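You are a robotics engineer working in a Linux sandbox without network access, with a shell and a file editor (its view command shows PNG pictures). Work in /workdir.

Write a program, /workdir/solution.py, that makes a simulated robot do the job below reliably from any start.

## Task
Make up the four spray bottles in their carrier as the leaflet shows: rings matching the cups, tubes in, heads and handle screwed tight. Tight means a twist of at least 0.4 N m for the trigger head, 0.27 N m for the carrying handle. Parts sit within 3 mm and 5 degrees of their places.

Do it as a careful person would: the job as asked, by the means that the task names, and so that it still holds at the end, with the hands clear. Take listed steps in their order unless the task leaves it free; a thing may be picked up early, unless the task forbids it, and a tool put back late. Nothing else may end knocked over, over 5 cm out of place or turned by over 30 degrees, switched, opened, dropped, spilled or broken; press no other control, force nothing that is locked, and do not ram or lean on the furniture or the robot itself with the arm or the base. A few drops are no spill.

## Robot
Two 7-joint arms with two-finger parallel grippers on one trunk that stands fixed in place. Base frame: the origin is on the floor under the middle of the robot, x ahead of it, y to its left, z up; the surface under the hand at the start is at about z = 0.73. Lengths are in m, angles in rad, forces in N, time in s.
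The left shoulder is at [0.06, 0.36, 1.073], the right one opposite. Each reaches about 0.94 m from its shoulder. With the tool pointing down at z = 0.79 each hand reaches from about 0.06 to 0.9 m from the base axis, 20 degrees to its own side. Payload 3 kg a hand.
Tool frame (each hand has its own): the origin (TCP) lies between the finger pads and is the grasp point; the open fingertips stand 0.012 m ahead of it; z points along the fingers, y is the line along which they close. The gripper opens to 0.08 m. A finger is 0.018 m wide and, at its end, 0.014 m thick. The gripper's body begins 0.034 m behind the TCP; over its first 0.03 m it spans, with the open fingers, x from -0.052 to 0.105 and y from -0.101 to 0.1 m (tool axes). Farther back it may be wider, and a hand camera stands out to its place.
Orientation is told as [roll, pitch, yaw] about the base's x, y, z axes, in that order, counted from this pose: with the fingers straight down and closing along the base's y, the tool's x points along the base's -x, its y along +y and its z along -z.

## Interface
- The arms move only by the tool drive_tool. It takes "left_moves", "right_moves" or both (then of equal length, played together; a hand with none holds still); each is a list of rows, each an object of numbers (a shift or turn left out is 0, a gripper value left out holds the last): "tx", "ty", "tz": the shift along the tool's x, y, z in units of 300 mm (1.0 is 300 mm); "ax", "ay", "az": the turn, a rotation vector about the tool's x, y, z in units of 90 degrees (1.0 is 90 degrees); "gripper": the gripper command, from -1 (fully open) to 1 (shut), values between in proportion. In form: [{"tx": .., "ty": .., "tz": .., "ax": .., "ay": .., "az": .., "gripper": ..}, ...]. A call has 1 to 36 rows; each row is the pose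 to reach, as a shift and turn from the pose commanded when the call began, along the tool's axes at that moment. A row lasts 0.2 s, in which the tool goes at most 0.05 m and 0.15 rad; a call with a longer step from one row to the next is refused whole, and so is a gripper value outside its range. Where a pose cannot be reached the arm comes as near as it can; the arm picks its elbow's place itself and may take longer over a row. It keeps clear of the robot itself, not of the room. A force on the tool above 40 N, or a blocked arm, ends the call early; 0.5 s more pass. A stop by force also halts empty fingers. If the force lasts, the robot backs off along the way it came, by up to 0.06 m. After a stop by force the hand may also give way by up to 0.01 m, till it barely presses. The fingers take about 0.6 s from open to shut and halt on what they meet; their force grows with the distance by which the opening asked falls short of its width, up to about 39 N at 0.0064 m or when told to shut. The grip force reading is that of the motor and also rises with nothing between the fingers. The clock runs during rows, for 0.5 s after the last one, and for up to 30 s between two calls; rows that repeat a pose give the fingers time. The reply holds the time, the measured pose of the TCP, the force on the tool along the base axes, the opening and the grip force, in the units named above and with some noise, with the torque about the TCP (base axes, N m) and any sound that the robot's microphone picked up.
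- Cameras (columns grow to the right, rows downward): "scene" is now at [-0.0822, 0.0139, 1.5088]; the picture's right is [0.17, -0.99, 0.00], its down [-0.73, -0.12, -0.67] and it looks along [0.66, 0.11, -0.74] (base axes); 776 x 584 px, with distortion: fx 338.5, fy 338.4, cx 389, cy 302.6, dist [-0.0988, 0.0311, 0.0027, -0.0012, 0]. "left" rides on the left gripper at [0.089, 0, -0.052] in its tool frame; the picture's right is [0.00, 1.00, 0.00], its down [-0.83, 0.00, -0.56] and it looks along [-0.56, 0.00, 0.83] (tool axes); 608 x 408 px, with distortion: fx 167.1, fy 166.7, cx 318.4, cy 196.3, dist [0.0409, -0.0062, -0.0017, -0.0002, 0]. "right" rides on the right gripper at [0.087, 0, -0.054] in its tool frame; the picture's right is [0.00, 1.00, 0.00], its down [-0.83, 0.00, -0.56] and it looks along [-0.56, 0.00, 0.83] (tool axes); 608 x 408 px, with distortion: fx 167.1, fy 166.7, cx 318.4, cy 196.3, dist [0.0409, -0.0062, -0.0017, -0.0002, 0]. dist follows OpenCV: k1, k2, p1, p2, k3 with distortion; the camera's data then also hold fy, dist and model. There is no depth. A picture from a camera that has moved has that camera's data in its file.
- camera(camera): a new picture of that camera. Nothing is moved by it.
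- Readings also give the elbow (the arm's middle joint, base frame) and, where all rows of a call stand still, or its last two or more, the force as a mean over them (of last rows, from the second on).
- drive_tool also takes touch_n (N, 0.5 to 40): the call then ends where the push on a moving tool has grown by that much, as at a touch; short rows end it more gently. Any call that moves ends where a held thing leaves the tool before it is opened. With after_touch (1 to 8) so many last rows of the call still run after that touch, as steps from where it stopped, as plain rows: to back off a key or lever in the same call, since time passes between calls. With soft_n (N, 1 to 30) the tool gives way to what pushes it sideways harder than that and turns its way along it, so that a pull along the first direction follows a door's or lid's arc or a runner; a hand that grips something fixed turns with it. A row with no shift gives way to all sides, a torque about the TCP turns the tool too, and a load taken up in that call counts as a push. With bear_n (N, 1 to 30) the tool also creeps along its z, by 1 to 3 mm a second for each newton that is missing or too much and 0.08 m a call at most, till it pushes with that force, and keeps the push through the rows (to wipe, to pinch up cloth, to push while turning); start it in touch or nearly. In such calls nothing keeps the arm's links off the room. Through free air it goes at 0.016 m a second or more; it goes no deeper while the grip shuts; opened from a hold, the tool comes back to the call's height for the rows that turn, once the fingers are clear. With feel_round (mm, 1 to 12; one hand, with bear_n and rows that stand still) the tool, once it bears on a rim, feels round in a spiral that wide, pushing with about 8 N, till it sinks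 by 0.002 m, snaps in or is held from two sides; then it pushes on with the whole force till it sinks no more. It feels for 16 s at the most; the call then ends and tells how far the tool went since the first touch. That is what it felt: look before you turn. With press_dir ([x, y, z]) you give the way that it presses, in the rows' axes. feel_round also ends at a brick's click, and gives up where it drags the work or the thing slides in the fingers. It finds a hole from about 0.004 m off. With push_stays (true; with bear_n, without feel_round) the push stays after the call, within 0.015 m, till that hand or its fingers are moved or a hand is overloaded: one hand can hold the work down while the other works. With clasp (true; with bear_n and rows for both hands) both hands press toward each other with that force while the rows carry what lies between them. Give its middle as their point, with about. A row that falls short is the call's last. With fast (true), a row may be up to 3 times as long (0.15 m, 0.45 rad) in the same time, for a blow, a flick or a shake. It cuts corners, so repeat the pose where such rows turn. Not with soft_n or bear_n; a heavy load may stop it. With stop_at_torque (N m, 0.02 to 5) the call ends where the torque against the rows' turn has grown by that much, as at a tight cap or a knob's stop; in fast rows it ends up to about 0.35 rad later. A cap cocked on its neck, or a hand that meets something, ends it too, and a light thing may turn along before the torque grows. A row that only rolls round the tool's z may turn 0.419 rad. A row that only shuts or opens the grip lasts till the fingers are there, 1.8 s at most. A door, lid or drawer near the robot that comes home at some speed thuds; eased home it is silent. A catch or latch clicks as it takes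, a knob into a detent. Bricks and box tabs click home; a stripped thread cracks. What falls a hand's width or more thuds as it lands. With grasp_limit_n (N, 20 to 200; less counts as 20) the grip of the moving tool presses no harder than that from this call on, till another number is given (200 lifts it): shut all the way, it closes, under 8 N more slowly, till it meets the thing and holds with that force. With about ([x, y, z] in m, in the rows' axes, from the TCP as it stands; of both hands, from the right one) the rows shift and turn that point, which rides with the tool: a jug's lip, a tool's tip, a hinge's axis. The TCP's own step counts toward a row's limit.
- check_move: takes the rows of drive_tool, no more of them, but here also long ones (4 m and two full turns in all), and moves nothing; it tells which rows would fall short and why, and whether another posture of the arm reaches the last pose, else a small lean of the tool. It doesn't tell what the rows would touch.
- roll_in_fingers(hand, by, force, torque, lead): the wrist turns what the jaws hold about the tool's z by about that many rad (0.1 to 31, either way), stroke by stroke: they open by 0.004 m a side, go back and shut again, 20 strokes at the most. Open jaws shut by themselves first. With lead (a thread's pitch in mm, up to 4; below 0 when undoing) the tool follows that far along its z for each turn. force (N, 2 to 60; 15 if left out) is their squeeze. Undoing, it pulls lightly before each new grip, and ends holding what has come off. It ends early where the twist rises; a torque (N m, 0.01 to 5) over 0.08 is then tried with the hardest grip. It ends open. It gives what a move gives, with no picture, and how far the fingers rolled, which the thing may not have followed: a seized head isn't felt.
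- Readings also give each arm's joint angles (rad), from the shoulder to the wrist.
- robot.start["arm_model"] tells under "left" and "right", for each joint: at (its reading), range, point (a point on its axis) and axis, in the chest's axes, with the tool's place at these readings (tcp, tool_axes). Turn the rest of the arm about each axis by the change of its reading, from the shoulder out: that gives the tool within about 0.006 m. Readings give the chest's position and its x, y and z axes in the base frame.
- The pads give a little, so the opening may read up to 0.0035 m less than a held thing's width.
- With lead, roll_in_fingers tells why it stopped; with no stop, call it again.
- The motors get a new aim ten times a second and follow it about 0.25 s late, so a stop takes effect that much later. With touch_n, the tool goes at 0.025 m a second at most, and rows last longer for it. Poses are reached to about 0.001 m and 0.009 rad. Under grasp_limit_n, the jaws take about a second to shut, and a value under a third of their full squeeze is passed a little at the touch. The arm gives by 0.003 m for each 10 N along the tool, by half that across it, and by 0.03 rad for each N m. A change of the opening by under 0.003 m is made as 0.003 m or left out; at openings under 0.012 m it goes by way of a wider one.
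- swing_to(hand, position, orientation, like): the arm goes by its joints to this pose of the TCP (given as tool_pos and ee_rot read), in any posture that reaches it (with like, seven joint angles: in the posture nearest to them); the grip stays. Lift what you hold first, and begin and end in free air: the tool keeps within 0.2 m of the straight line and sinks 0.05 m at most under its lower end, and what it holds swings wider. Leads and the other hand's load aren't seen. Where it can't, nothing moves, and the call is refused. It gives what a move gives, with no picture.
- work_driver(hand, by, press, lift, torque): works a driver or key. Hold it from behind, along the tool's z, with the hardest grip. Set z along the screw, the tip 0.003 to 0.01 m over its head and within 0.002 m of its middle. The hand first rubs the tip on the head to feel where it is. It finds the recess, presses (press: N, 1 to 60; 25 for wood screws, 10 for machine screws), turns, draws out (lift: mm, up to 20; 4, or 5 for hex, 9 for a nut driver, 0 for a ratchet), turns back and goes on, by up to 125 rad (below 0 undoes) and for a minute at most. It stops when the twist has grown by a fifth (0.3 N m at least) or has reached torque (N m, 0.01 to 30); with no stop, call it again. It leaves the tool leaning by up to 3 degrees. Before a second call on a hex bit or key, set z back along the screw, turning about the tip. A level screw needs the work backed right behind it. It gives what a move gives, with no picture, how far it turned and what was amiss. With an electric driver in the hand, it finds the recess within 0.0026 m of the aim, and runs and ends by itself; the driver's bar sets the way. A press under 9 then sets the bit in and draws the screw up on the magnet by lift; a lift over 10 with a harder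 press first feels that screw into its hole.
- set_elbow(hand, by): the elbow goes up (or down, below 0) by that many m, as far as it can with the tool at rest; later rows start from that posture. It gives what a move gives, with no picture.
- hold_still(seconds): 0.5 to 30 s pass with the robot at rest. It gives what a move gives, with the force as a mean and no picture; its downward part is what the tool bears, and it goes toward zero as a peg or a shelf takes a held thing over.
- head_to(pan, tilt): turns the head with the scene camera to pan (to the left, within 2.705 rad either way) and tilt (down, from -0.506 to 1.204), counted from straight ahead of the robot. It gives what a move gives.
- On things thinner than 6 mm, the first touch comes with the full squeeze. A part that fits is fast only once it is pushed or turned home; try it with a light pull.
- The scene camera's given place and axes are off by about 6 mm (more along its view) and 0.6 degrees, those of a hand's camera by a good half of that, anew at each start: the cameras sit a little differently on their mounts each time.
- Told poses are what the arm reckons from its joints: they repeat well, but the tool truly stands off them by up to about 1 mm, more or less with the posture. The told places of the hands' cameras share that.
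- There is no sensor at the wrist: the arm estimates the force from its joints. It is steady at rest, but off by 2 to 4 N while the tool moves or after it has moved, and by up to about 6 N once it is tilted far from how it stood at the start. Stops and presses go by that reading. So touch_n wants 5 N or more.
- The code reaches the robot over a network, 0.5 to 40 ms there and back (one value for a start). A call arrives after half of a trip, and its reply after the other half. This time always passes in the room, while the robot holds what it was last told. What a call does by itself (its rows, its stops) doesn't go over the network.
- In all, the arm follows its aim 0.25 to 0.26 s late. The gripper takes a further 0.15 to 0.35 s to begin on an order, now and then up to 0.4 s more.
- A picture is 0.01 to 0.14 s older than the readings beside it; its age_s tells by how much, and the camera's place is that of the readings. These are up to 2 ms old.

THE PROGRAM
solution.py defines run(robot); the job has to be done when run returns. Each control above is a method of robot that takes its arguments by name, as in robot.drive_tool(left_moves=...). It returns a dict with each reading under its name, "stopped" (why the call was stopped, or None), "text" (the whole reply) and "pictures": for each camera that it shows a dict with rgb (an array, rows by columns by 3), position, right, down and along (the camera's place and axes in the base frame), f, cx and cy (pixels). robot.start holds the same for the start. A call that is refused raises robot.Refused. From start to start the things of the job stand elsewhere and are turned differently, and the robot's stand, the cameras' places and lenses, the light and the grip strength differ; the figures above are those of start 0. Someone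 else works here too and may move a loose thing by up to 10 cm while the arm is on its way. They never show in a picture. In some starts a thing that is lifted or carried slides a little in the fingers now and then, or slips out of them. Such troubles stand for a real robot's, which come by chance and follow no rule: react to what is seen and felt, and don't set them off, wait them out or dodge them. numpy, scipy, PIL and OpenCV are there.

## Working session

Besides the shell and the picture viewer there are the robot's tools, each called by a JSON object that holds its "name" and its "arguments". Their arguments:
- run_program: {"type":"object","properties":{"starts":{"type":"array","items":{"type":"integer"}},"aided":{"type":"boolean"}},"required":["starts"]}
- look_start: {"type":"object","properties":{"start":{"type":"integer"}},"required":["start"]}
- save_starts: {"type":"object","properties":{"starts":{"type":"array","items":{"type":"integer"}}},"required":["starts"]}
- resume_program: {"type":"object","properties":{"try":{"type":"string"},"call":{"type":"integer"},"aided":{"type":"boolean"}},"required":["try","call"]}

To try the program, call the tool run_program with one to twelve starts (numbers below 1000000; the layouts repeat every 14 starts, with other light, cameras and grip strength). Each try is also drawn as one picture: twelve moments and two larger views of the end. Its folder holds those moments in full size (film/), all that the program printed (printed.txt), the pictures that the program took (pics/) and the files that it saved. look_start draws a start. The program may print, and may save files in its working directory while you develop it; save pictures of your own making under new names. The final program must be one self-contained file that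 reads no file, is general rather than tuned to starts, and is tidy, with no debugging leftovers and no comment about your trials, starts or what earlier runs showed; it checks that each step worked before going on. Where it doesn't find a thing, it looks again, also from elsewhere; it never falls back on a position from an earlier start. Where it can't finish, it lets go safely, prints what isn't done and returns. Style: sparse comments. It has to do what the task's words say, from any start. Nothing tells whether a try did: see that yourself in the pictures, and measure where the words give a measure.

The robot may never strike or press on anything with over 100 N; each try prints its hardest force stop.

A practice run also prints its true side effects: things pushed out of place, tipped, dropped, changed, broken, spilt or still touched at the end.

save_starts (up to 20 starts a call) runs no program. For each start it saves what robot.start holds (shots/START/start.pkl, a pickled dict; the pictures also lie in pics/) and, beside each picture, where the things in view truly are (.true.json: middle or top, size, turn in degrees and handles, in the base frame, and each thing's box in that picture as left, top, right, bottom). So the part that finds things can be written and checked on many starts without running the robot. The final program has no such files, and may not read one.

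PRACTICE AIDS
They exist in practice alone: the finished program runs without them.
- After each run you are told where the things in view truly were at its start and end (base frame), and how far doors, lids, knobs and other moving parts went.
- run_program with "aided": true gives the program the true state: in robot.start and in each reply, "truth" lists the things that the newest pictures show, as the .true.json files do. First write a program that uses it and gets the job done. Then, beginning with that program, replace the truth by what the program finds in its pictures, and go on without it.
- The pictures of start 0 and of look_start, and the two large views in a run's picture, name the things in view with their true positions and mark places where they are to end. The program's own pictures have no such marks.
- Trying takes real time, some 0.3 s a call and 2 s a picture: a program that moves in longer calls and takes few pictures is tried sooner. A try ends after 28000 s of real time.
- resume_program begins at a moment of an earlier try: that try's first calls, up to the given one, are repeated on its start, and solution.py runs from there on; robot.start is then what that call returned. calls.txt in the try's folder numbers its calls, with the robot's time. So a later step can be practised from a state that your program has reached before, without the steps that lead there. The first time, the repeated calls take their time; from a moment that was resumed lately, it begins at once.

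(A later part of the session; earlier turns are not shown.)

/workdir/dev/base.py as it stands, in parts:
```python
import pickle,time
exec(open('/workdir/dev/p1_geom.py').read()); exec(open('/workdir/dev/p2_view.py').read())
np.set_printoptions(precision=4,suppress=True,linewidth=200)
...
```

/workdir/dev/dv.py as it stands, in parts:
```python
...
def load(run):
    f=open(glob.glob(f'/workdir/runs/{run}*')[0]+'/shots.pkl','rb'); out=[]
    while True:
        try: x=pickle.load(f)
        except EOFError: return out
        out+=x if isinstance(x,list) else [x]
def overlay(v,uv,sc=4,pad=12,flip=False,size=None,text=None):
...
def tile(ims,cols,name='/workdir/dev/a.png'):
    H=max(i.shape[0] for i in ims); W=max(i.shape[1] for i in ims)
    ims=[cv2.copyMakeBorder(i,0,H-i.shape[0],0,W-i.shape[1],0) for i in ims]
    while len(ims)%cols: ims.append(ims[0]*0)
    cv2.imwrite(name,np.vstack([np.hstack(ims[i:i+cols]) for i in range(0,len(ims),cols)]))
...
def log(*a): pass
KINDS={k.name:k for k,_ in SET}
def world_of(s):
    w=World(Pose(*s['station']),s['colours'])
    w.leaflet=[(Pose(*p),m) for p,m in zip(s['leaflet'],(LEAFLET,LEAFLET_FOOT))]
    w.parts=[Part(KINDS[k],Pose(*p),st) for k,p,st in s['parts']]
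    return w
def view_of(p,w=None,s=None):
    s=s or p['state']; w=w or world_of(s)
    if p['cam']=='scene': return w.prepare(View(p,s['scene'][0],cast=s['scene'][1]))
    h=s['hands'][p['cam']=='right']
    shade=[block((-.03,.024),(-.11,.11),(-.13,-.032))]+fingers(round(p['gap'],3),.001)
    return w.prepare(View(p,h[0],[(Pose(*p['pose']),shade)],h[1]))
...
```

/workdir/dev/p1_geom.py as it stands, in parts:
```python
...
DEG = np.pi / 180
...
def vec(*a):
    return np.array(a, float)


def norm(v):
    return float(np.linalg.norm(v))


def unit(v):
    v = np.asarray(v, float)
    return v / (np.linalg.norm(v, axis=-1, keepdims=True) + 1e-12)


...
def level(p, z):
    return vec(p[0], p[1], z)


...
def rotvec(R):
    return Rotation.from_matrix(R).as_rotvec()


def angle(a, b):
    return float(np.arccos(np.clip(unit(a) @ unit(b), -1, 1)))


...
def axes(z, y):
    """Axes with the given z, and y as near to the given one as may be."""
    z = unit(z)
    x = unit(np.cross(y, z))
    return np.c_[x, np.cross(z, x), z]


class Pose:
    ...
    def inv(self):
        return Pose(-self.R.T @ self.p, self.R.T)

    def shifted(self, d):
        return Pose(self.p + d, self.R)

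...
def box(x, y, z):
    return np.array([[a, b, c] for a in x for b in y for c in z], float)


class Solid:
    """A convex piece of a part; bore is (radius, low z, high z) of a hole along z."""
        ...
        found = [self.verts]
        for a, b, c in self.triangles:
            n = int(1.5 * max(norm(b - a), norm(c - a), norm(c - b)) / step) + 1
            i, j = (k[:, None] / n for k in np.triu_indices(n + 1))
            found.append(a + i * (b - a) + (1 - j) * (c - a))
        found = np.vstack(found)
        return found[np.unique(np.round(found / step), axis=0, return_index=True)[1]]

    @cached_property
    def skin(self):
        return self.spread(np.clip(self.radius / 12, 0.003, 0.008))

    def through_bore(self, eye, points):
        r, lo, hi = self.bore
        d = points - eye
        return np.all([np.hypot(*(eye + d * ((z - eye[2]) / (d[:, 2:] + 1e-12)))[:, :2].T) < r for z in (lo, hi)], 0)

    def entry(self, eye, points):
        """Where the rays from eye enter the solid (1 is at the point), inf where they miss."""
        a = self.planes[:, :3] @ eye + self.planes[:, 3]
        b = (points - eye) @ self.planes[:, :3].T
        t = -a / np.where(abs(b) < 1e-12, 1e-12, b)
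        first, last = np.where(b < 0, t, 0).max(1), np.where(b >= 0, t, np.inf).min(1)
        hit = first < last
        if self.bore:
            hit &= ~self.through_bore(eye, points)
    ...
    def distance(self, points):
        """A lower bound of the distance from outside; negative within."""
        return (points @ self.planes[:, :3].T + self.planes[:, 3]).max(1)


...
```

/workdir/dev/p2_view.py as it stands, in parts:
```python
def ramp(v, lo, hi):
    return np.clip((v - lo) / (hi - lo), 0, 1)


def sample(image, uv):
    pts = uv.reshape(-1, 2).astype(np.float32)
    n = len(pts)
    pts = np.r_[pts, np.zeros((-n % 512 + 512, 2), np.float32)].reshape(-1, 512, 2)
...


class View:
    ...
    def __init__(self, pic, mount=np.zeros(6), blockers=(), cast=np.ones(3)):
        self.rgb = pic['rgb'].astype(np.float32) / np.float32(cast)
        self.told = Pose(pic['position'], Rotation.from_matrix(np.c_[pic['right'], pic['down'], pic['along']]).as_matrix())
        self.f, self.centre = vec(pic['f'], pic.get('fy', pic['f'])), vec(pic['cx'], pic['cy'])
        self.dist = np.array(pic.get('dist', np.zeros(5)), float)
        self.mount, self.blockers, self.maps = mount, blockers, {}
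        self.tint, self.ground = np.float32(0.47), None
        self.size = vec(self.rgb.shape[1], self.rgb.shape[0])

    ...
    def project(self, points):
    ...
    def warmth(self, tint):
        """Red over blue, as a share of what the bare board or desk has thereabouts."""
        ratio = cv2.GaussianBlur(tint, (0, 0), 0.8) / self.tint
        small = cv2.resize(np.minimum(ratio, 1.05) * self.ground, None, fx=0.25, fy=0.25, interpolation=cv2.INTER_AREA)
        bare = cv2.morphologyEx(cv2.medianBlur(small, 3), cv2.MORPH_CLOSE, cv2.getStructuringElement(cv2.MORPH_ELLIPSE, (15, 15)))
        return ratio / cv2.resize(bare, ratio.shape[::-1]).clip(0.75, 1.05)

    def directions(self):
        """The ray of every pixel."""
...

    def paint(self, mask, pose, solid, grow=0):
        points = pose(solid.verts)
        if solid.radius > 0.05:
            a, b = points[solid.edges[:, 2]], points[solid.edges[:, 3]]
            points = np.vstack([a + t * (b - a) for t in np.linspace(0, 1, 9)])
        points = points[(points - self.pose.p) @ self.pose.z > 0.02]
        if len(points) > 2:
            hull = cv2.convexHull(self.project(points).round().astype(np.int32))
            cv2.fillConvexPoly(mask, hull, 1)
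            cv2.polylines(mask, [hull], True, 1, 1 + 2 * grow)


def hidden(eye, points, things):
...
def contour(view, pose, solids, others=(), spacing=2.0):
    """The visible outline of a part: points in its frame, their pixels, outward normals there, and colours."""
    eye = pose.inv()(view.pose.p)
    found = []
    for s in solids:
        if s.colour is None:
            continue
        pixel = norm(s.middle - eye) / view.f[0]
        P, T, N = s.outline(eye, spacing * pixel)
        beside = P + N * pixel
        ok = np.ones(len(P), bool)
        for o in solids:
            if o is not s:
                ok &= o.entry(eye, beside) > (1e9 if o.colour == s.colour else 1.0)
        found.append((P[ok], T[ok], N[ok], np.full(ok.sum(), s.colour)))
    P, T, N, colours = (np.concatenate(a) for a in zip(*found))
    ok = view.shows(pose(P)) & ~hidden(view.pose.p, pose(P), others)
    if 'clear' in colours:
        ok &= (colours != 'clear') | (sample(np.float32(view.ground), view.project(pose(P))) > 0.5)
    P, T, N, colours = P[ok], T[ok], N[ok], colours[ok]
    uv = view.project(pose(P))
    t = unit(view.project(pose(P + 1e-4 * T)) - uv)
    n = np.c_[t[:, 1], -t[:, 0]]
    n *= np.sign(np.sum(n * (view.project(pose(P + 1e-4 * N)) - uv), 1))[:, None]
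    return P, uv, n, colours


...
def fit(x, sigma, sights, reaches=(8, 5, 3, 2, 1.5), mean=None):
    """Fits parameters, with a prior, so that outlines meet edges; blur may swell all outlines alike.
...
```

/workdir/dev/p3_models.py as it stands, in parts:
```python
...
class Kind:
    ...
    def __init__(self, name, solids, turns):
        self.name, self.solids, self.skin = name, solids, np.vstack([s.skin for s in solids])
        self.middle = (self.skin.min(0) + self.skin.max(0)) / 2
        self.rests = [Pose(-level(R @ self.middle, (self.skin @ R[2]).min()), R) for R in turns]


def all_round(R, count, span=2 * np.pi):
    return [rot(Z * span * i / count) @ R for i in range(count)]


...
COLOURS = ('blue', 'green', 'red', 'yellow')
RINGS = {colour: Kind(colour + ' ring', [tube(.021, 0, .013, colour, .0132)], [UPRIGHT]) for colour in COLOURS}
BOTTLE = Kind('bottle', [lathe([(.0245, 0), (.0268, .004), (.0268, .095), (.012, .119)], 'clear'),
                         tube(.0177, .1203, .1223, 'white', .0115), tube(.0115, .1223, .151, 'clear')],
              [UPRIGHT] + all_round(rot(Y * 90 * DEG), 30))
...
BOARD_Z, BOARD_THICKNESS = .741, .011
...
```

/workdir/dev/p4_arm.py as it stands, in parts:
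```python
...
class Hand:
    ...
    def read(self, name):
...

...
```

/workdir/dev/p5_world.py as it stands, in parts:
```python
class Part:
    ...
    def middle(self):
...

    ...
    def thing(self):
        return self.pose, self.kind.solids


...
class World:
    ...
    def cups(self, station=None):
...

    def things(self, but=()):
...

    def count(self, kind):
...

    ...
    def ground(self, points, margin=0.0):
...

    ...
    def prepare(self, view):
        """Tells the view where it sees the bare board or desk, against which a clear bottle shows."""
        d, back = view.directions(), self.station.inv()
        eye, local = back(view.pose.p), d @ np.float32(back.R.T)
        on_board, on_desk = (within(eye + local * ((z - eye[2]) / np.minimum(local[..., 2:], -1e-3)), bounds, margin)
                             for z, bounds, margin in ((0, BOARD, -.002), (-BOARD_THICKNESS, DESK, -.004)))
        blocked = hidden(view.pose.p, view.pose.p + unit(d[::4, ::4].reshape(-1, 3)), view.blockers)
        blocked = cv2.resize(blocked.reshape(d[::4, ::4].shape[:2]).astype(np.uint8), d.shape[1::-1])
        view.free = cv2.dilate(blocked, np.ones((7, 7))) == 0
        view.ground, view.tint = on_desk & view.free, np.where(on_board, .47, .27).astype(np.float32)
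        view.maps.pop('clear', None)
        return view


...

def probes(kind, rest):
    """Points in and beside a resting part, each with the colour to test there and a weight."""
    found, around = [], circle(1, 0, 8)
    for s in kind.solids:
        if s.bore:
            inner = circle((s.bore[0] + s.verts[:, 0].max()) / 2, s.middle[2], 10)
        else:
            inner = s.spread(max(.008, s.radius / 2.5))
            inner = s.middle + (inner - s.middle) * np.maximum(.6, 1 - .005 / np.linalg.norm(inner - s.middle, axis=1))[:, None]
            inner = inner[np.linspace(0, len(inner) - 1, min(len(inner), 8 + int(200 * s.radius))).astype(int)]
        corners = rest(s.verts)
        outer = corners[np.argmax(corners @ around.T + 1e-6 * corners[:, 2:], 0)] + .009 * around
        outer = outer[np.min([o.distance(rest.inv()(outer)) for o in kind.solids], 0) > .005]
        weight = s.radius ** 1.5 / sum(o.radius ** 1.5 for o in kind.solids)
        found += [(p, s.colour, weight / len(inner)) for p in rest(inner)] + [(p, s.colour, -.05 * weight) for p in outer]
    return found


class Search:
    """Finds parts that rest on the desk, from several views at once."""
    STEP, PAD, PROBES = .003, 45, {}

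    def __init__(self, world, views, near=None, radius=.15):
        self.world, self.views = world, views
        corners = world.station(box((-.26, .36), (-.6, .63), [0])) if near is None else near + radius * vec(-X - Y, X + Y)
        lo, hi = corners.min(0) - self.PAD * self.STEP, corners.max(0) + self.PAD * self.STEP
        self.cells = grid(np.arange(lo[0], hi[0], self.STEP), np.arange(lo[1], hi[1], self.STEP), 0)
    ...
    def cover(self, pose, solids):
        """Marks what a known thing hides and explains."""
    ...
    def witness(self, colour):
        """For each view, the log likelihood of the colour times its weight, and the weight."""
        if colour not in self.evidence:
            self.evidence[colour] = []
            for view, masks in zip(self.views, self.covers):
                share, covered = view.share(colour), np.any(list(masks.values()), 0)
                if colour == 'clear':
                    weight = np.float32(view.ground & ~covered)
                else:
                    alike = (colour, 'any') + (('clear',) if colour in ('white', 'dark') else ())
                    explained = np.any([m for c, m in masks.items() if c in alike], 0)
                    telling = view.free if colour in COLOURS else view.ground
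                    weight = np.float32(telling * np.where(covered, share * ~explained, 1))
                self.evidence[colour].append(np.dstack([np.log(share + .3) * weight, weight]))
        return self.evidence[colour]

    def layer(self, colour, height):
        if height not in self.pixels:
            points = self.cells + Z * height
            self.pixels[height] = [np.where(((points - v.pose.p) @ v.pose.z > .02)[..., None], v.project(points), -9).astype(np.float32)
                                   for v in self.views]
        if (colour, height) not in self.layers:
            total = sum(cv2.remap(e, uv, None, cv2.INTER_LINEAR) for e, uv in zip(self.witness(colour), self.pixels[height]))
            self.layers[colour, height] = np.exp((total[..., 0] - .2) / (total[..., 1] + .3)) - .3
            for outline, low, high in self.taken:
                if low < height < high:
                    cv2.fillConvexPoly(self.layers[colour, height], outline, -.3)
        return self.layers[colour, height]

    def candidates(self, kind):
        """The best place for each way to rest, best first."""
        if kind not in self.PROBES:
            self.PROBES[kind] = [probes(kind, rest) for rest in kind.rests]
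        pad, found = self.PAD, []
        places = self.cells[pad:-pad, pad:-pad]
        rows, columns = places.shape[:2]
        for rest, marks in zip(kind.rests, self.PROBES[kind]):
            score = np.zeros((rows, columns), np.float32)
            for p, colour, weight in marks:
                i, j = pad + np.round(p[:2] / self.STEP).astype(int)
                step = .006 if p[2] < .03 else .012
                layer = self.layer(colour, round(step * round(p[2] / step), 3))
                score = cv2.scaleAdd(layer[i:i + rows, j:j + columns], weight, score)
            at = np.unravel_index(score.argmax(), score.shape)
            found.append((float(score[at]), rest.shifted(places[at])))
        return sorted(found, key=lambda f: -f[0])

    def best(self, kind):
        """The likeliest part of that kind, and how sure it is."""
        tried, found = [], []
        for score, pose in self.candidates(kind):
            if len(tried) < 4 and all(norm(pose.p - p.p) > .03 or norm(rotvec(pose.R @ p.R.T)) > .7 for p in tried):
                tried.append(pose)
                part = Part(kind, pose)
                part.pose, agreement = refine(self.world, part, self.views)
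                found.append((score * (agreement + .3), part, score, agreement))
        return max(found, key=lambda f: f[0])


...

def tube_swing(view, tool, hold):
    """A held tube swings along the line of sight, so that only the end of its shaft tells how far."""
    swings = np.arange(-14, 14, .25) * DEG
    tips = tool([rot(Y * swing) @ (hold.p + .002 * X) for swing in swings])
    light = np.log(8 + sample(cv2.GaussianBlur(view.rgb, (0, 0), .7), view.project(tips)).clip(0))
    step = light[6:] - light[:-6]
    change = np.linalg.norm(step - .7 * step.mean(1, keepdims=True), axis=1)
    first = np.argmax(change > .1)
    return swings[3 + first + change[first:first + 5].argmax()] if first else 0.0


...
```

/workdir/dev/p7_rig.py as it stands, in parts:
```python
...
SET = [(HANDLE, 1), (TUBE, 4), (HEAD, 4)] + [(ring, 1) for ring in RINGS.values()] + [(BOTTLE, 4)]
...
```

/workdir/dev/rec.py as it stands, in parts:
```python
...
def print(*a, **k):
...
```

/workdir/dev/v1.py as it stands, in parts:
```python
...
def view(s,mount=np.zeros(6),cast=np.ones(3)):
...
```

View /workdir/dev/a.png

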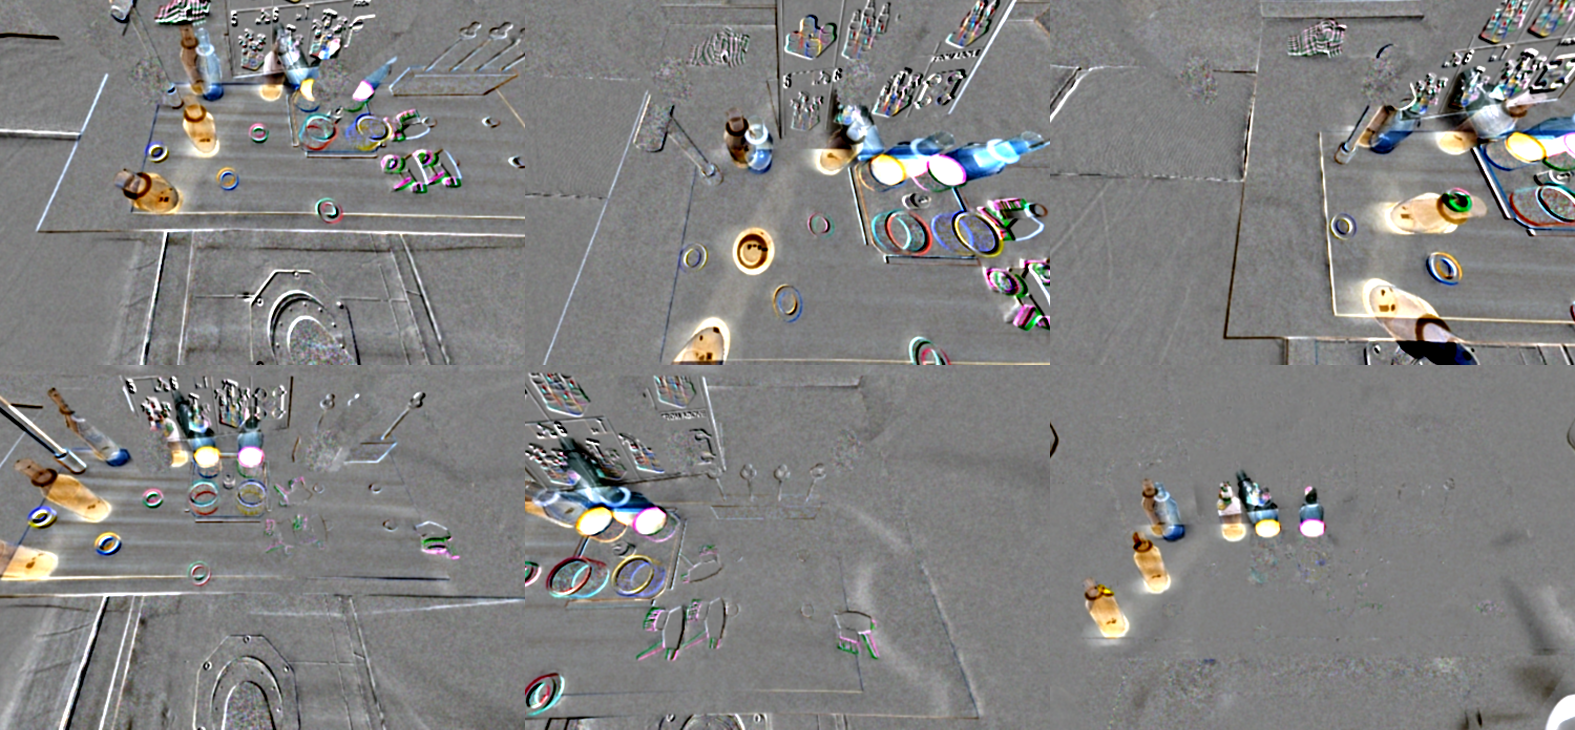

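```bash
cd /workdir/dev; python - <<'E'
s=open('p2_view.py').read()
s=s.replace("""    if 'clear' in colours:
        ok &= (colours != 'clear') | (sample(np.float32(view.ground), view.project(pose(P))) > 0.5)
""","""    for colour in {'clear', 'new'} & set(colours):
        ok &= (colours != colour) | (sample(np.float32(view.telling[colour]), view.project(pose(P))) > 0.5)
""")
s=s.replace("self.tint, self.ground = np.float32(0.47), None","self.tint, self.telling = np.float32(0.47), {}")
s=s.replace("np.minimum(ratio, 1.05) * self.ground","np.minimum(ratio, 1.05) * self.telling['clear']")
s=s.replace('''    def paint(self, mask''','''    def compare(self, before, moved):
        """Notes as the colour 'new' what differs from an earlier view from about the same place, but for the moved things."""
        d, eye = self.directions(), self.pose.p
        uv = before.project(eye + d * ((eye[2] - BOARD_Z - .04) / np.maximum(-d[..., 2:], .3))).astype(np.float32)
        new, old = (np.log(cv2.GaussianBlur(rgb, (0, 0), 0.8) + 12) for rgb in (self.rgb, cv2.remap(before.rgb, uv, None, cv2.INTER_CUBIC).clip(0)))
        contrast = np.linalg.norm(cv2.morphologyEx(old, cv2.MORPH_GRADIENT, np.ones((3, 3))), axis=2)
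        self.maps['new'] = ramp(np.linalg.norm(new - old - np.median(new - old), axis=2) / (1 + 1.2 * contrast), 0.08, 0.2).astype(np.float32)
        mask = np.zeros(self.rgb.shape[:2], np.uint8)
        for pose, solids in moved:
            for solid in solids:
                self.paint(mask, pose, solid, 2)
        self.telling['new'] = self.telling['free'] & (mask == 0)

    def paint(self, mask''')
open('p2_view.py','w').write(s)

s=open('p5_world.py').read()
s=s.replace("""        view.free = cv2.dilate(blocked, np.ones((7, 7))) == 0
        view.ground, view.tint = on_desk & view.free, np.where(on_board, .47, .27).astype(np.float32)
        view.maps.pop('clear', None)
""","""        free = cv2.dilate(blocked, np.ones((7, 7))) == 0
        view.telling = {'free': free, **dict.fromkeys(COLOURS, free), **dict.fromkeys(('clear', 'white', 'dark', 'black'), on_desk & free)}
        view.tint = np.where(on_board, .47, .27).astype(np.float32)
""")
s=s.replace("""                if colour == 'clear':
                    weight = np.float32(view.ground & ~covered)
                else:
                    alike = (colour, 'any') + (('clear',) if colour in ('white', 'dark') else ())
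                    explained = np.any([m for c, m in masks.items() if c in alike], 0)
                    telling = view.free if colour in COLOURS else view.ground
                    weight = np.float32(telling * np.where(covered, share * ~explained, 1))
""","""                alike = {'clear': masks, 'new': (), 'white': (colour, 'any', 'clear'), 'dark': (colour, 'any', 'clear')}.get(colour, (colour, 'any'))
                explained = np.any([m for c, m in masks.items() if c in alike], 0)
                weight = np.float32(view.telling[colour] * np.where(covered, share * ~explained, 1))
""")
a=s.index("    def layer(self"); b=s.index("    def candidates")
s=s[:a]+'''    def pixels_of(self, points):
        return [np.where(((points - v.pose.p) @ v.pose.z > .02)[..., None], v.project(points), -9).astype(np.float32) for v in self.views]

    def likelihood(self, colour, pixels):
        total = sum(cv2.remap(e, uv, None, cv2.INTER_LINEAR) for e, uv in zip(self.witness(colour), pixels))
        return np.exp((total[..., 0] - .2) / (total[..., 1] + .3)) - .3

    def layer(self, colour, height):
        if height not in self.pixels:
            self.pixels[height] = self.pixels_of(self.cells + Z * height)
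        if (colour, height) not in self.layers:
            self.layers[colour, height] = self.likelihood(colour, self.pixels[height])
            for outline, low, high in self.taken:
                if low < height < high:
                    cv2.fillConvexPoly(self.layers[colour, height], outline, -.3)
        return self.layers[colour, height]

'''+s[b:]
s=s.replace("self.PROBES[kind] = [probes(kind, rest) for rest in kind.rests]","self.PROBES[kind] = [probes(kind.solids, rest) for rest in kind.rests]")
a=s.index("def probes"); b=s.index("class Search")
s=s[:a]+s[a:b].replace("def probes(kind, rest)","def probes(solids, rest)").replace("kind.solids","solids")+s[b:]
a=s.index("    def best(self"); b=s.index("def tube_swing")
s=s[:a]+'''    def strays(self, kind):
        """Likely poses of any tilt and height, best first, climbed to from random ones."""
        marks = [mark for mark in probes(plain(kind, 'new'), Pose()) if mark[2] > 0]
        points, colours, weights = (np.array(column) for column in zip(*marks))
        points, random = points - kind.middle, np.random.default_rng(0)

        def scores(p, R):
            places = p[:, None] + points @ R.transpose(0, 2, 1)
            sunk = np.maximum(0, self.world.ground(p) - places[..., 2].min(1))
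            return sum(self.likelihood(c, self.pixels_of(places[:, colours == c])) @ weights[colours == c] for c in set(colours)) - 30 * sunk

        heights, lead = np.arange(.006, .13, .012).round(3), min(set(colours))
        volume = np.array([cv2.GaussianBlur(self.layer(lead, height), (0, 0), 1) for height in heights])
        k, i, j = np.unravel_index(random.choice(np.argsort(-volume, axis=None)[:2000], 12000), volume.shape)
        R = Rotation.random(len(k), 0).as_matrix()
        p = self.cells[i, j] + heights[k, None] * Z - np.einsum('nij,nj->ni', R, random.choice(points[colours == lead], len(k)))
        score = scores(p, R)
        keep = np.argsort(-score)[:250]
        p, R, score = p[keep], R[keep], score[keep]
        for spread in np.geomspace(1, .15, 90):
            near = p + random.normal(0, .006 * spread, p.shape)
            turned = Rotation.from_rotvec(random.normal(0, .25 * spread, p.shape)).as_matrix() @ R
            new = scores(near, turned)
            better = new > score
            p[better], R[better], score[better] = near[better], turned[better], new[better]
        return [(score[i], Pose(p[i] - R[i] @ kind.middle, R[i])) for i in np.argsort(-score)]

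    def best(self, kind, state='loose'):
        """The likeliest part of that kind, its score, and the share of its outline that agrees."""
        tried, found = [], []
        for score, pose in self.strays(kind) if state == 'stray' else self.candidates(kind):
            if len(tried) < (8 if state == 'stray' else 4) and all(kind.apart(pose, other) for other in tried):
                tried.append(pose)
                part = Part(kind, pose, state)
                part.pose, agreement = refine(self.world, part, self.views, plain(kind, 'new') if state == 'stray' else None)
                found.append((part, score, agreement))
        return max(found, key=lambda f: f[1] * (f[2] + .3))


def refine(world, part, views, solids=None, shift=.006, tilt=None, reaches=(6, 4, 3, 2, 1.5)):
    """A part's pose fitted to the views, and the share of its outline that agrees."""
    uneven = np.ptp(world.ground(part.pose(part.kind.skin[::5]) + box((-.006, .006), (-.006, .006), [0])[:, None])) > 0
    if part.state == 'stray':
        rise, usual = shift, .15
    elif part.upright and part.kind not in RINGS.values():
        rise, usual = .004 if uneven else .001, .01
    else:
        rise, usual = (.004, .03 if part.kind is BOTTLE else .25) if uneven else (.001, .03 if part.kind is BOTTLE else .1)
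    tilt = min(usual, tilt or usual)
    others = [(pose, [s for s in pieces if s.colour != 'clear']) for pose, pieces in world.things([part])
              if norm((pose.p - part.middle)[:2]) < .3 or pose is world.station]

    def pose(x):
        return part.pose.turned(x[3:], part.middle).shifted(x[:3])

    x, agreement, _ = fit(np.zeros(6), [shift, shift, rise, tilt, tilt, .15],
                          lambda x: [(view, pose(x), solids or part.kind.solids, others) for view in views], reaches)
    return pose(x), agreement


@lru_cache(None)
def plain(kind, cue=None):
    """A part's solids with another cue than colour for the pale ones: by default, any edge."""
    return [s if s.colour in COLOURS else Solid(s.verts, cue or 'any ' + s.colour, s.bore) for s in kind.solids]


'''+s[b:]
open('p5_world.py','w').write(s)

s=open('p3_models.py').read()
s=s.replace('''        self.rests = [Pose(-level(R @ self.middle, (self.skin @ R[2]).min()), R) for R in turns]
''','''        self.rests = [Pose(-level(R @ self.middle, (self.skin @ R[2]).min()), R) for R in turns]
        self.round = all(norm(s.middle[:2]) < 1e-6 and np.allclose(s.high[0], s.high[1]) for s in solids)

    def apart(self, a, b):
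        return norm(a.p - b.p) > .03 or (angle(a.z, b.z) if self.round else norm(rotvec(a.R @ b.R.T))) > .6
''')
open('p3_models.py','w').write(s)
E
cat > y14.py <<'E'
from dv import *
run,end=sys.argv[1],int(sys.argv[2]); names=sys.argv[3:]
sh=load(run); w=world_of(sh[end+1]['state'] if end+1<len(sh) else sh[end]['state']); w0=world_of(sh[14]['state'])
print([(k.name,w.count(k)) for k,n in SET if w.count(k)<n])
views=[view_of(p,w) for p in sh[end-6:end+1]]; olds=[view_of(p,w0) for p in sh[7:14]]
same=lambda a,ps:any(b.kind is a.kind and norm(a.middle-b.middle)<.004 for b in ps)
moved=[p.thing for p in w.parts if not same(p,w0.parts)]+[p.thing for p in w0.parts if not same(p,w.parts)]
t=time.time()
for v,o in zip(views,olds): v.compare(o,moved)
S=Search(w,views); ims=[]
for n in names:
    k=KINDS[n]; part,sc,a=S.best(k,'stray'); print(n,part.middle,part.pose.z,angle(part.pose.z,Z)/DEG,sc,a,time.time()-t); S.cover(*part.thing)
    for x in sh[end]['truth'] or []:
        if n.split()[-1] in x['name'] and norm(x['centre']-part.middle)<.06: print('  truth',x['centre'],x['tilt'])
    for v in views:
        uv=contour(v,part.pose,plain(k))[1]
        if len(uv)>20 and len(ims)<5*len(names)*2:
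            ims.append(overlay(v,uv,size=300)); v2=copy(v); v2.rgb=np.dstack([v.maps['new']*200,v.maps['new']*200*v.telling['new'],~v.telling['new']*90]); ims.append(overlay(v2,uv,size=300))
tile(ims[:12],6)
E
python y14.py 020_start1 41 bottle
```

```text
[('bottle', 3)]
bottle [0.7998 0.1602 0.8038] [-0.9545 -0.2359  0.1824] 79.4918423355514 0.8152039799792523 0.3524590163934426 2.8385274410247803
```

View /workdir/dev/a.png

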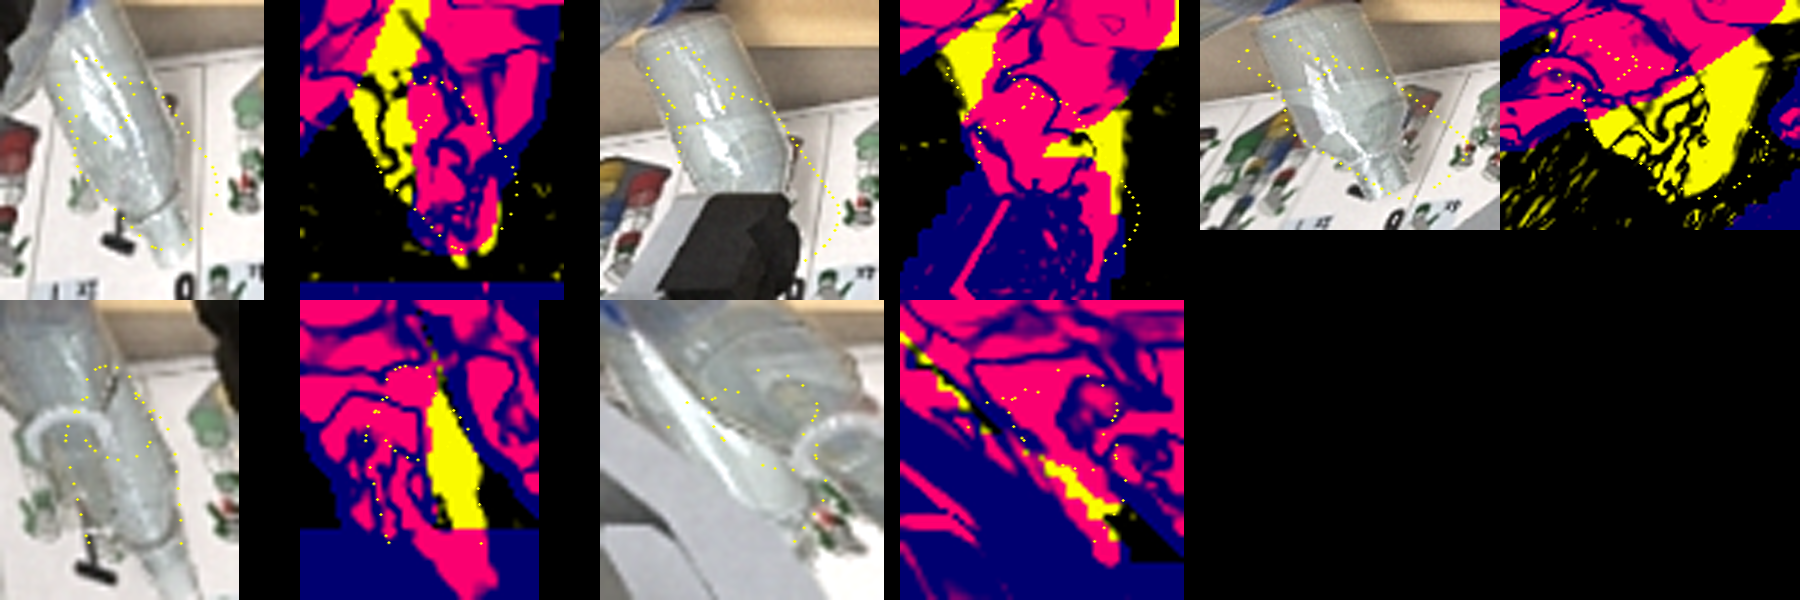

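```bash
cd /workdir/dev; python - <<'E'
s=open('p5_world.py').read()
a=s.index("    def strays(self"); b=s.index("def refine(world")
s=s[:a]+'''    def flanks(self, p, R):
        """How well the sides of bottles in these poses meet edges."""
        radii, heights = np.transpose([(.0268, z) for z in np.linspace(.01, .09, 6)] + [(.0195, .107), (.0115, .133), (.0115, .146)])
        axis, total = p[:, None] + (heights[:, None] - BOTTLE.middle[2]) * R[:, None, :, 2], 0
        for view in self.views:
            out = radii[:, None] * unit(np.cross(R[:, None, :, 2], axis - view.pose.p))
            for side in (1, -1):
                uv = view.project(axis + side * out)
                n = unit(uv - view.project(axis))
                across = np.dstack([n ** 2, n[..., 0] * n[..., 1], np.ones(uv.shape[:2])])
                found = cv2.remap(view.edges, uv.astype(np.float32), None, cv2.INTER_LINEAR)
                total = total + np.c_[(found * across)[..., :3].sum((1, 2)), found[..., 3].sum(1)]
        return total[:, 0] / (total[:, 1] + 20)

    def strays(self, kind):
        """Likely poses of any tilt and height, best first, climbed to from random ones."""
        marks = [mark for mark in probes(plain(kind, 'new'), Pose()) if mark[2] > 0]
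        points, colours, weights = (np.array(column) for column in zip(*marks))
        cores = np.array([(*c, -s.distance(c[None])[0]) for s in kind.solids for z in (-.25, 0, .25)
                          for c in [(s.low + s.high) / 2 + Z * z * (s.high - s.low)]])
        known = cKDTree(np.vstack([pose(s.skin[np.hypot(*s.skin[:, :2].T) > (s.bore or [-1])[0]]) for pose, solids in self.world.things() for s in solids]))
        points, random = points - kind.middle, np.random.default_rng(0)

        def scores(p, R):
            places = p[:, None] + points @ R.transpose(0, 2, 1)
            score = sum(self.likelihood(c, self.pixels_of(places[:, colours == c])) @ weights[colours == c] for c in set(colours))
            inside = cores[:, 3] - known.query(p[:, None] + (cores[:, :3] - kind.middle) @ R.transpose(0, 2, 1), distance_upper_bound=.03)[0]
            sunk = np.maximum(inside.max(1) - .002, self.world.ground(p) - places[..., 2].min(1)).clip(0)
            return score - 30 * sunk - hidden(self.views[0].pose.p, p, self.world.leaflet[:1]) + (2 * self.flanks(p, R) if kind is BOTTLE else 0)

        heights, lead = np.arange(.006, .13, .012).round(3), min(set(colours))
        volume = np.array([cv2.GaussianBlur(self.layer(lead, height), (0, 0), 1) for height in heights])
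        k, i, j = np.unravel_index(random.choice(np.argsort(-volume, axis=None)[:6000], 30000), volume.shape)
        R = Rotation.random(len(k), 0).as_matrix()
        p = self.cells[i, j] + heights[k, None] * Z - np.einsum('nij,nj->ni', R, random.choice(points[colours == lead], len(k)))
        score = scores(p, R)
        keep = np.argsort(-score)[:400]
        p, R, score = p[keep], R[keep], score[keep]
        for spread in np.geomspace(1, .15, 120):
            near = p + random.normal(0, .007 * spread, p.shape)
            turned = Rotation.from_rotvec(random.normal(0, .2 * spread, p.shape)).as_matrix() @ R
            new = scores(near, turned)
            better = new > score
            p[better], R[better], score[better] = near[better], turned[better], new[better]
        return [(score[i], Pose(p[i] - R[i] @ kind.middle, R[i])) for i in np.argsort(-score)]

    def best(self, kind, state='loose'):
        """The likeliest part of that kind, its score, and the share of its outline that agrees."""
        tried, found = [], []
        for score, pose in self.strays(kind) if state == 'stray' else self.candidates(kind):
            if len(tried) < (8 if state == 'stray' else 4) and all(kind.apart(pose, other) for other in tried):
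                tried.append(pose)
                part = Part(kind, pose, state)
                part.pose, agreement = refine(self.world, part, self.views)
                found.append((part, score, agreement))
        FOUND[:] = found
        return max(found, key=lambda f: f[1] * (f[2] + .3))

FOUND = []
'''+s[b:]
s=s.replace("""    if part.state == 'stray':
        rise, usual = shift, .15
""","""    if part.state == 'stray':
        rise, usual, solids = shift, .15, solids or plain(part.kind)
""")
open('p5_world.py','w').write(s)
s=open('p2_view.py').read()
s=s.replace("""    for colour in {'clear', 'new'} & set(colours):
        ok &= (colours != colour) | (sample(np.float32(view.telling[colour]), view.project(pose(P))) > 0.5)
""","""    if 'clear' in colours:
        ok &= (colours != 'clear') | (sample(np.float32(view.telling['clear']), view.project(pose(P))) > 0.5)
""")
s=s.replace('''    def compare(self''','''    @cached_property
    def edges(self):
        """Per pixel the weights of nx * nx, ny * ny and nx * ny in how well an edge has the normal n, and whether it counts."""
        light = np.log(cv2.GaussianBlur(self.rgb, (0, 0), 0.7) + 12)
        gx, gy = (cv2.Sobel(light, -1, *d, scale=1 / 8) for d in ((1, 0), (0, 1)))
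        xx, yy, xy = (cv2.GaussianBlur((a * b).sum(2), (0, 0), 0.6) for a, b in ((gx, gx), (gy, gy), (gx, gy)))
        found = np.dstack([xx - yy, yy - xx, 4 * xy]) / (xx + yy + 0.002)[..., None]
        return np.float32(np.dstack([found, np.ones(xx.shape)]) * self.telling['free'][..., None])

    def compare(self''')
open('p2_view.py','w').write(s)
s=open('y14.py').read()
s=s.replace("    for x in sh[end]","    for f in FOUND[:5]: print('    ',f[0].middle,f[0].pose.z,round(f[1],2),round(f[2],2))\n    for x in sh[end]")
s=s.replace("; v2=copy(v); v2.rgb=np.dstack([v.maps['new']*200,v.maps['new']*200*v.telling['new'],~v.telling['new']*90]); ims.append(overlay(v2,uv,size=300))","").replace("len(ims)<5*len(names)*2","len(ims)<6*(1+names.index(n))").replace("size=300","size=250")
open('y14.py','w').write(s)
E
python y14.py 020_start1 41 bottle
```

```text
[('bottle', 3)]
bottle [0.7966 0.1495 0.7962] [0.5676 0.5726 0.5915] 53.73546877721059 1.2851792431177684 0.5994236311239193 6.569931268692017
     [0.8138 0.1848 0.8177] [ 0.0405 -0.2291 -0.9726] 1.33 0.49
     [0.7966 0.1495 0.7962] [0.5676 0.5726 0.5915] 1.29 0.6
     [0.8176 0.1734 0.8219] [-0.1758  0.1091  0.9784] 1.28 0.52
     [0.807  0.1541 0.7996] [-0.1531 -0.4245 -0.8924] 1.27 0.52
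     [0.8012 0.153  0.8078] [-0.0012  0.4134  0.9106] 1.26 0.48
```

View /workdir/dev/a.png

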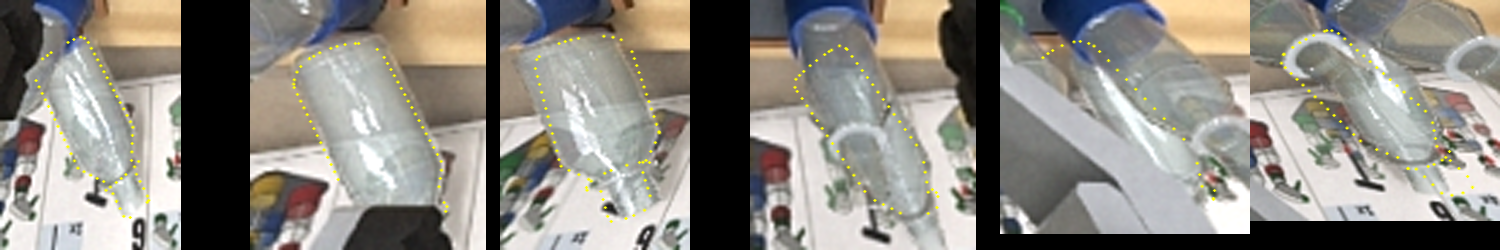

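```bash
cd /workdir/dev; cat > y15.py <<'E'
from dv import *
run,end='020_start1',41
sh=load(run); w=world_of(sh[end+1]['state']); w0=world_of(sh[14]['state'])
views=[view_of(p,w) for p in sh[end-6:end+1]]; olds=[view_of(p,w0) for p in sh[7:14]]
same=lambda a,ps:any(b.kind is a.kind and norm(a.middle-b.middle)<.004 for b in ps)
moved=[p.thing for p in w.parts if not same(p,w0.parts)]+[p.thing for p in w0.parts if not same(p,w.parts)]
for v,o in zip(views,olds): v.compare(o,moved)
S=Search(w,views); rng=np.random.default_rng(1)
n=30000; z=unit(vec(.6,.5,.55)+rng.normal(0,.2,(n,3))); p=vec(.785,.15,.82)+rng.normal(0,.018,(n,3)); R=np.array([axes(a,Y) for a in z])
f=S.flanks(p,R); out=[]
for i in np.argsort(-f)[:12]:
    part=Part(BOTTLE,Pose(p[i]-R[i]@BOTTLE.middle,R[i]),'stray'); part.pose,a=refine(w,part,views); out.append((a,f[i],part))
for a,fi,part in sorted(out,key=lambda o:-o[0])[:5]: print(round(a,2),round(fi,2),S.flanks(part.middle[None],part.pose.R[None]),part.middle,part.pose.z)
part=max(out,key=lambda o:o[0])[2]
marks=[m for m in probes(plain(BOTTLE,'new'),Pose()) if m[2]>0]; P=part.pose(np.array([m[0] for m in marks])); print((S.likelihood('new',S.pixels_of(P[None]))@np.array([m[2] for m in marks])))
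print('leaflet',w.leaflet[0][0].inv()(part.pose([[0,0,.15],[0,0,.1]])),part.pose.p,w.cups()[0][0].p)
tile([overlay(v,contour(v,part.pose,plain(BOTTLE))[1],size=220) for v in views],7)
E
python y15.py
```

```text
0.61 0.26 [0.2274] [0.7955 0.1525 0.7981] [0.4752 0.5494 0.6872]
0.59 0.26 [0.2037] [0.7945 0.1506 0.7975] [0.5384 0.6389 0.5496]
0.57 0.26 [0.228] [0.7933 0.16   0.8193] [0.4746 0.4286 0.7688]
0.56 0.28 [0.2783] [0.8319 0.1701 0.8396] [0.3036 0.1    0.9475]
0.55 0.26 [0.2561] [0.7963 0.1504 0.7991] [0.4176 0.4949 0.7621]
[0.6785]
leaflet [[-0.0419  0.0961  0.1131]
 [-0.0497  0.0728  0.0696]] [0.7597 0.1111 0.7462] [0.692  0.1081 0.747 ]
```

View /workdir/dev/a.png

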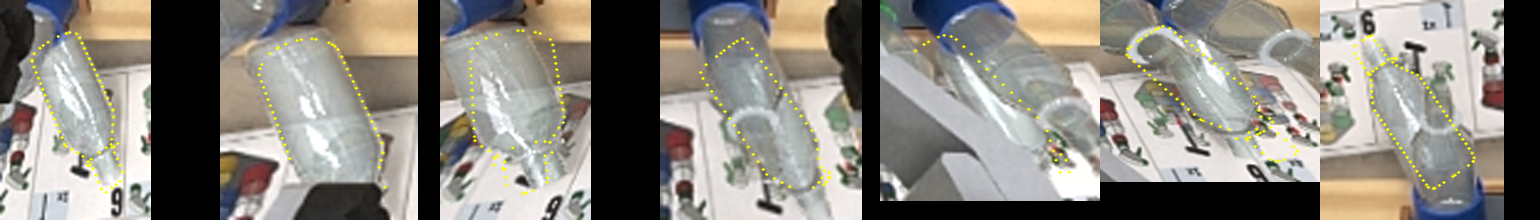

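```bash
cd /workdir/dev; sed -i 's/z=unit(vec(.6,.5,.55)+rng.normal(0,.2,(n,3))); p=vec(.785,.15,.82)+rng.normal(0,.018,(n,3))/z=unit(vec(.85,.35,.3)+rng.normal(0,.15,(n,3))); p=vec(.8,.145,.81)+rng.normal(0,.014,(n,3))/' y15.py; python y15.py
```

```text
0.76 0.24 [0.2412] [0.7911 0.153  0.7994] [0.7948 0.4439 0.4139]
0.65 0.24 [0.2122] [0.798  0.1472 0.7936] [0.9052 0.3172 0.2828]
0.6 0.24 [0.2273] [0.7963 0.1442 0.792 ] [0.8705 0.3503 0.3457]
0.6 0.24 [0.2187] [0.8003 0.1353 0.7738] [0.9188 0.2669 0.2908]
0.59 0.27 [0.2327] [0.8098 0.1348 0.768 ] [0.8869 0.3396 0.3132]
[0.7129]
leaflet [[-0.0169  0.0857  0.105 ]
 [-0.0444  0.0702  0.0663]] [0.7311 0.1195 0.7681] [0.692  0.1081 0.747 ]
```

View /workdir/dev/a.png

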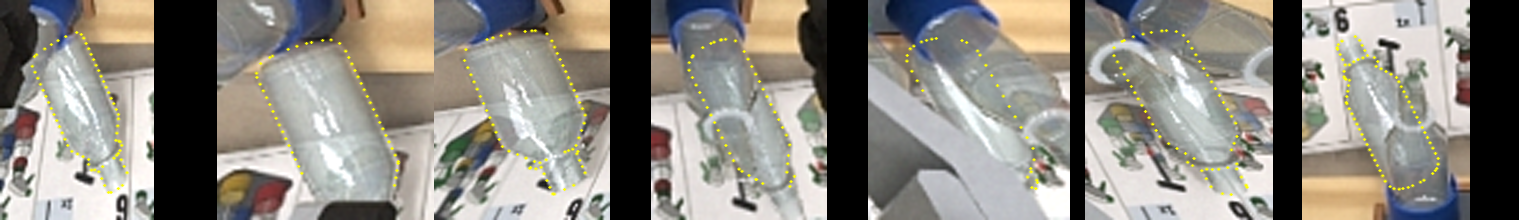

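```bash
cd /workdir/dev; cat > y16.py <<'E'
from dv import *
run,end='020_start1',41
sh=load(run); w=world_of(sh[end+1]['state']); w0=world_of(sh[14]['state'])
views=[view_of(p,w) for p in sh[end-6:end+1]]; olds=[view_of(p,w0) for p in sh[7:14]]
same=lambda a,ps:any(b.kind is a.kind and norm(a.middle-b.middle)<.004 for b in ps)
moved=[p.thing for p in w.parts if not same(p,w0.parts)]+[p.thing for p in w0.parts if not same(p,w.parts)]
for v,o in zip(views,olds): v.compare(o,moved)
S=Search(w,views); rng=np.random.default_rng(1)
n=30000; z=unit(rng.normal(0,1,(n,3))); p=vec(.79,.15,.80)+rng.normal(0,.015,(n,3)); R=np.array([axes(a,Y) for a in z])
p[0]=[0.7911,0.153,0.7994]; R[0]=axes([0.7948,0.4439,0.4139],Y)
p[1:300]=p[0]+rng.normal(0,.002,(299,3)); R[1:300]=Rotation.from_rotvec(rng.normal(0,.04,(299,3))).as_matrix()@R[0]
def tensor(light,b):
    gx,gy=(cv2.Sobel(light,-1,*d,scale=1/8) for d in ((1,0),(0,1)))
    return [cv2.GaussianBlur((a*c).sum(2),(0,0),b) for a,c in ((gx,gx),(gy,gy),(gx,gy))]
for mode in ('new','gated','diff'):
  for eps in (.002,.0005,.0001):
    for v,o in zip(views,olds):
        d,eye=v.directions(),v.pose.p
        uv=o.project(eye+d*((eye[2]-BOARD_Z-.04)/np.maximum(-d[...,2:],.3))).astype(np.float32)
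        new,old=(np.log(cv2.GaussianBlur(r,(0,0),.7)+12) for r in (v.rgb,cv2.remap(o.rgb,uv,None,cv2.INTER_CUBIC).clip(0)))
        xx,yy,xy=tensor(new-old if mode=='diff' else new,.6); ox,oy,_=tensor(old,.8)
        f=np.dstack([xx-yy,yy-xx,4*xy])/(xx+yy+eps+(ox+oy)*(mode!='new')*2)[...,None]
        v.edges=np.float32(np.dstack([f,np.ones(xx.shape)])*v.telling['free'][...,None])
    f=S.flanks(p,R); print(mode,eps,'true %.3f near med %.3f max %.3f | others'%(f[0],np.median(f[1:300]),f[1:300].max()),np.sort(f[300:])[[-1,-10,-100,-1000]])
E
python y16.py
```

```text
new 0.002 true 0.240 near med 0.190 max 0.262 | others [0.276  0.2373 0.2092 0.1596]
new 0.0005 true 0.269 near med 0.221 max 0.300 | others [0.3144 0.2737 0.2474 0.1897]
new 0.0001 true 0.279 near med 0.234 max 0.314 | others [0.3296 0.2947 0.2634 0.2031]
gated 0.002 true 0.147 near med 0.108 max 0.172 | others [0.1515 0.1234 0.105  0.0769]
gated 0.0005 true 0.156 near med 0.117 max 0.186 | others [0.164  0.1362 0.1141 0.084 ]
gated 0.0001 true 0.159 near med 0.120 max 0.191 | others [0.1684 0.1385 0.1176 0.0866]
diff 0.002 true 0.134 near med 0.102 max 0.166 | others [0.1526 0.1156 0.0961 0.0673]
diff 0.0005 true 0.141 near med 0.110 max 0.177 | others [0.1637 0.1251 0.1036 0.0726]
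diff 0.0001 true 0.143 near med 0.112 max 0.181 | others [0.1676 0.1277 0.1054 0.0745]
```

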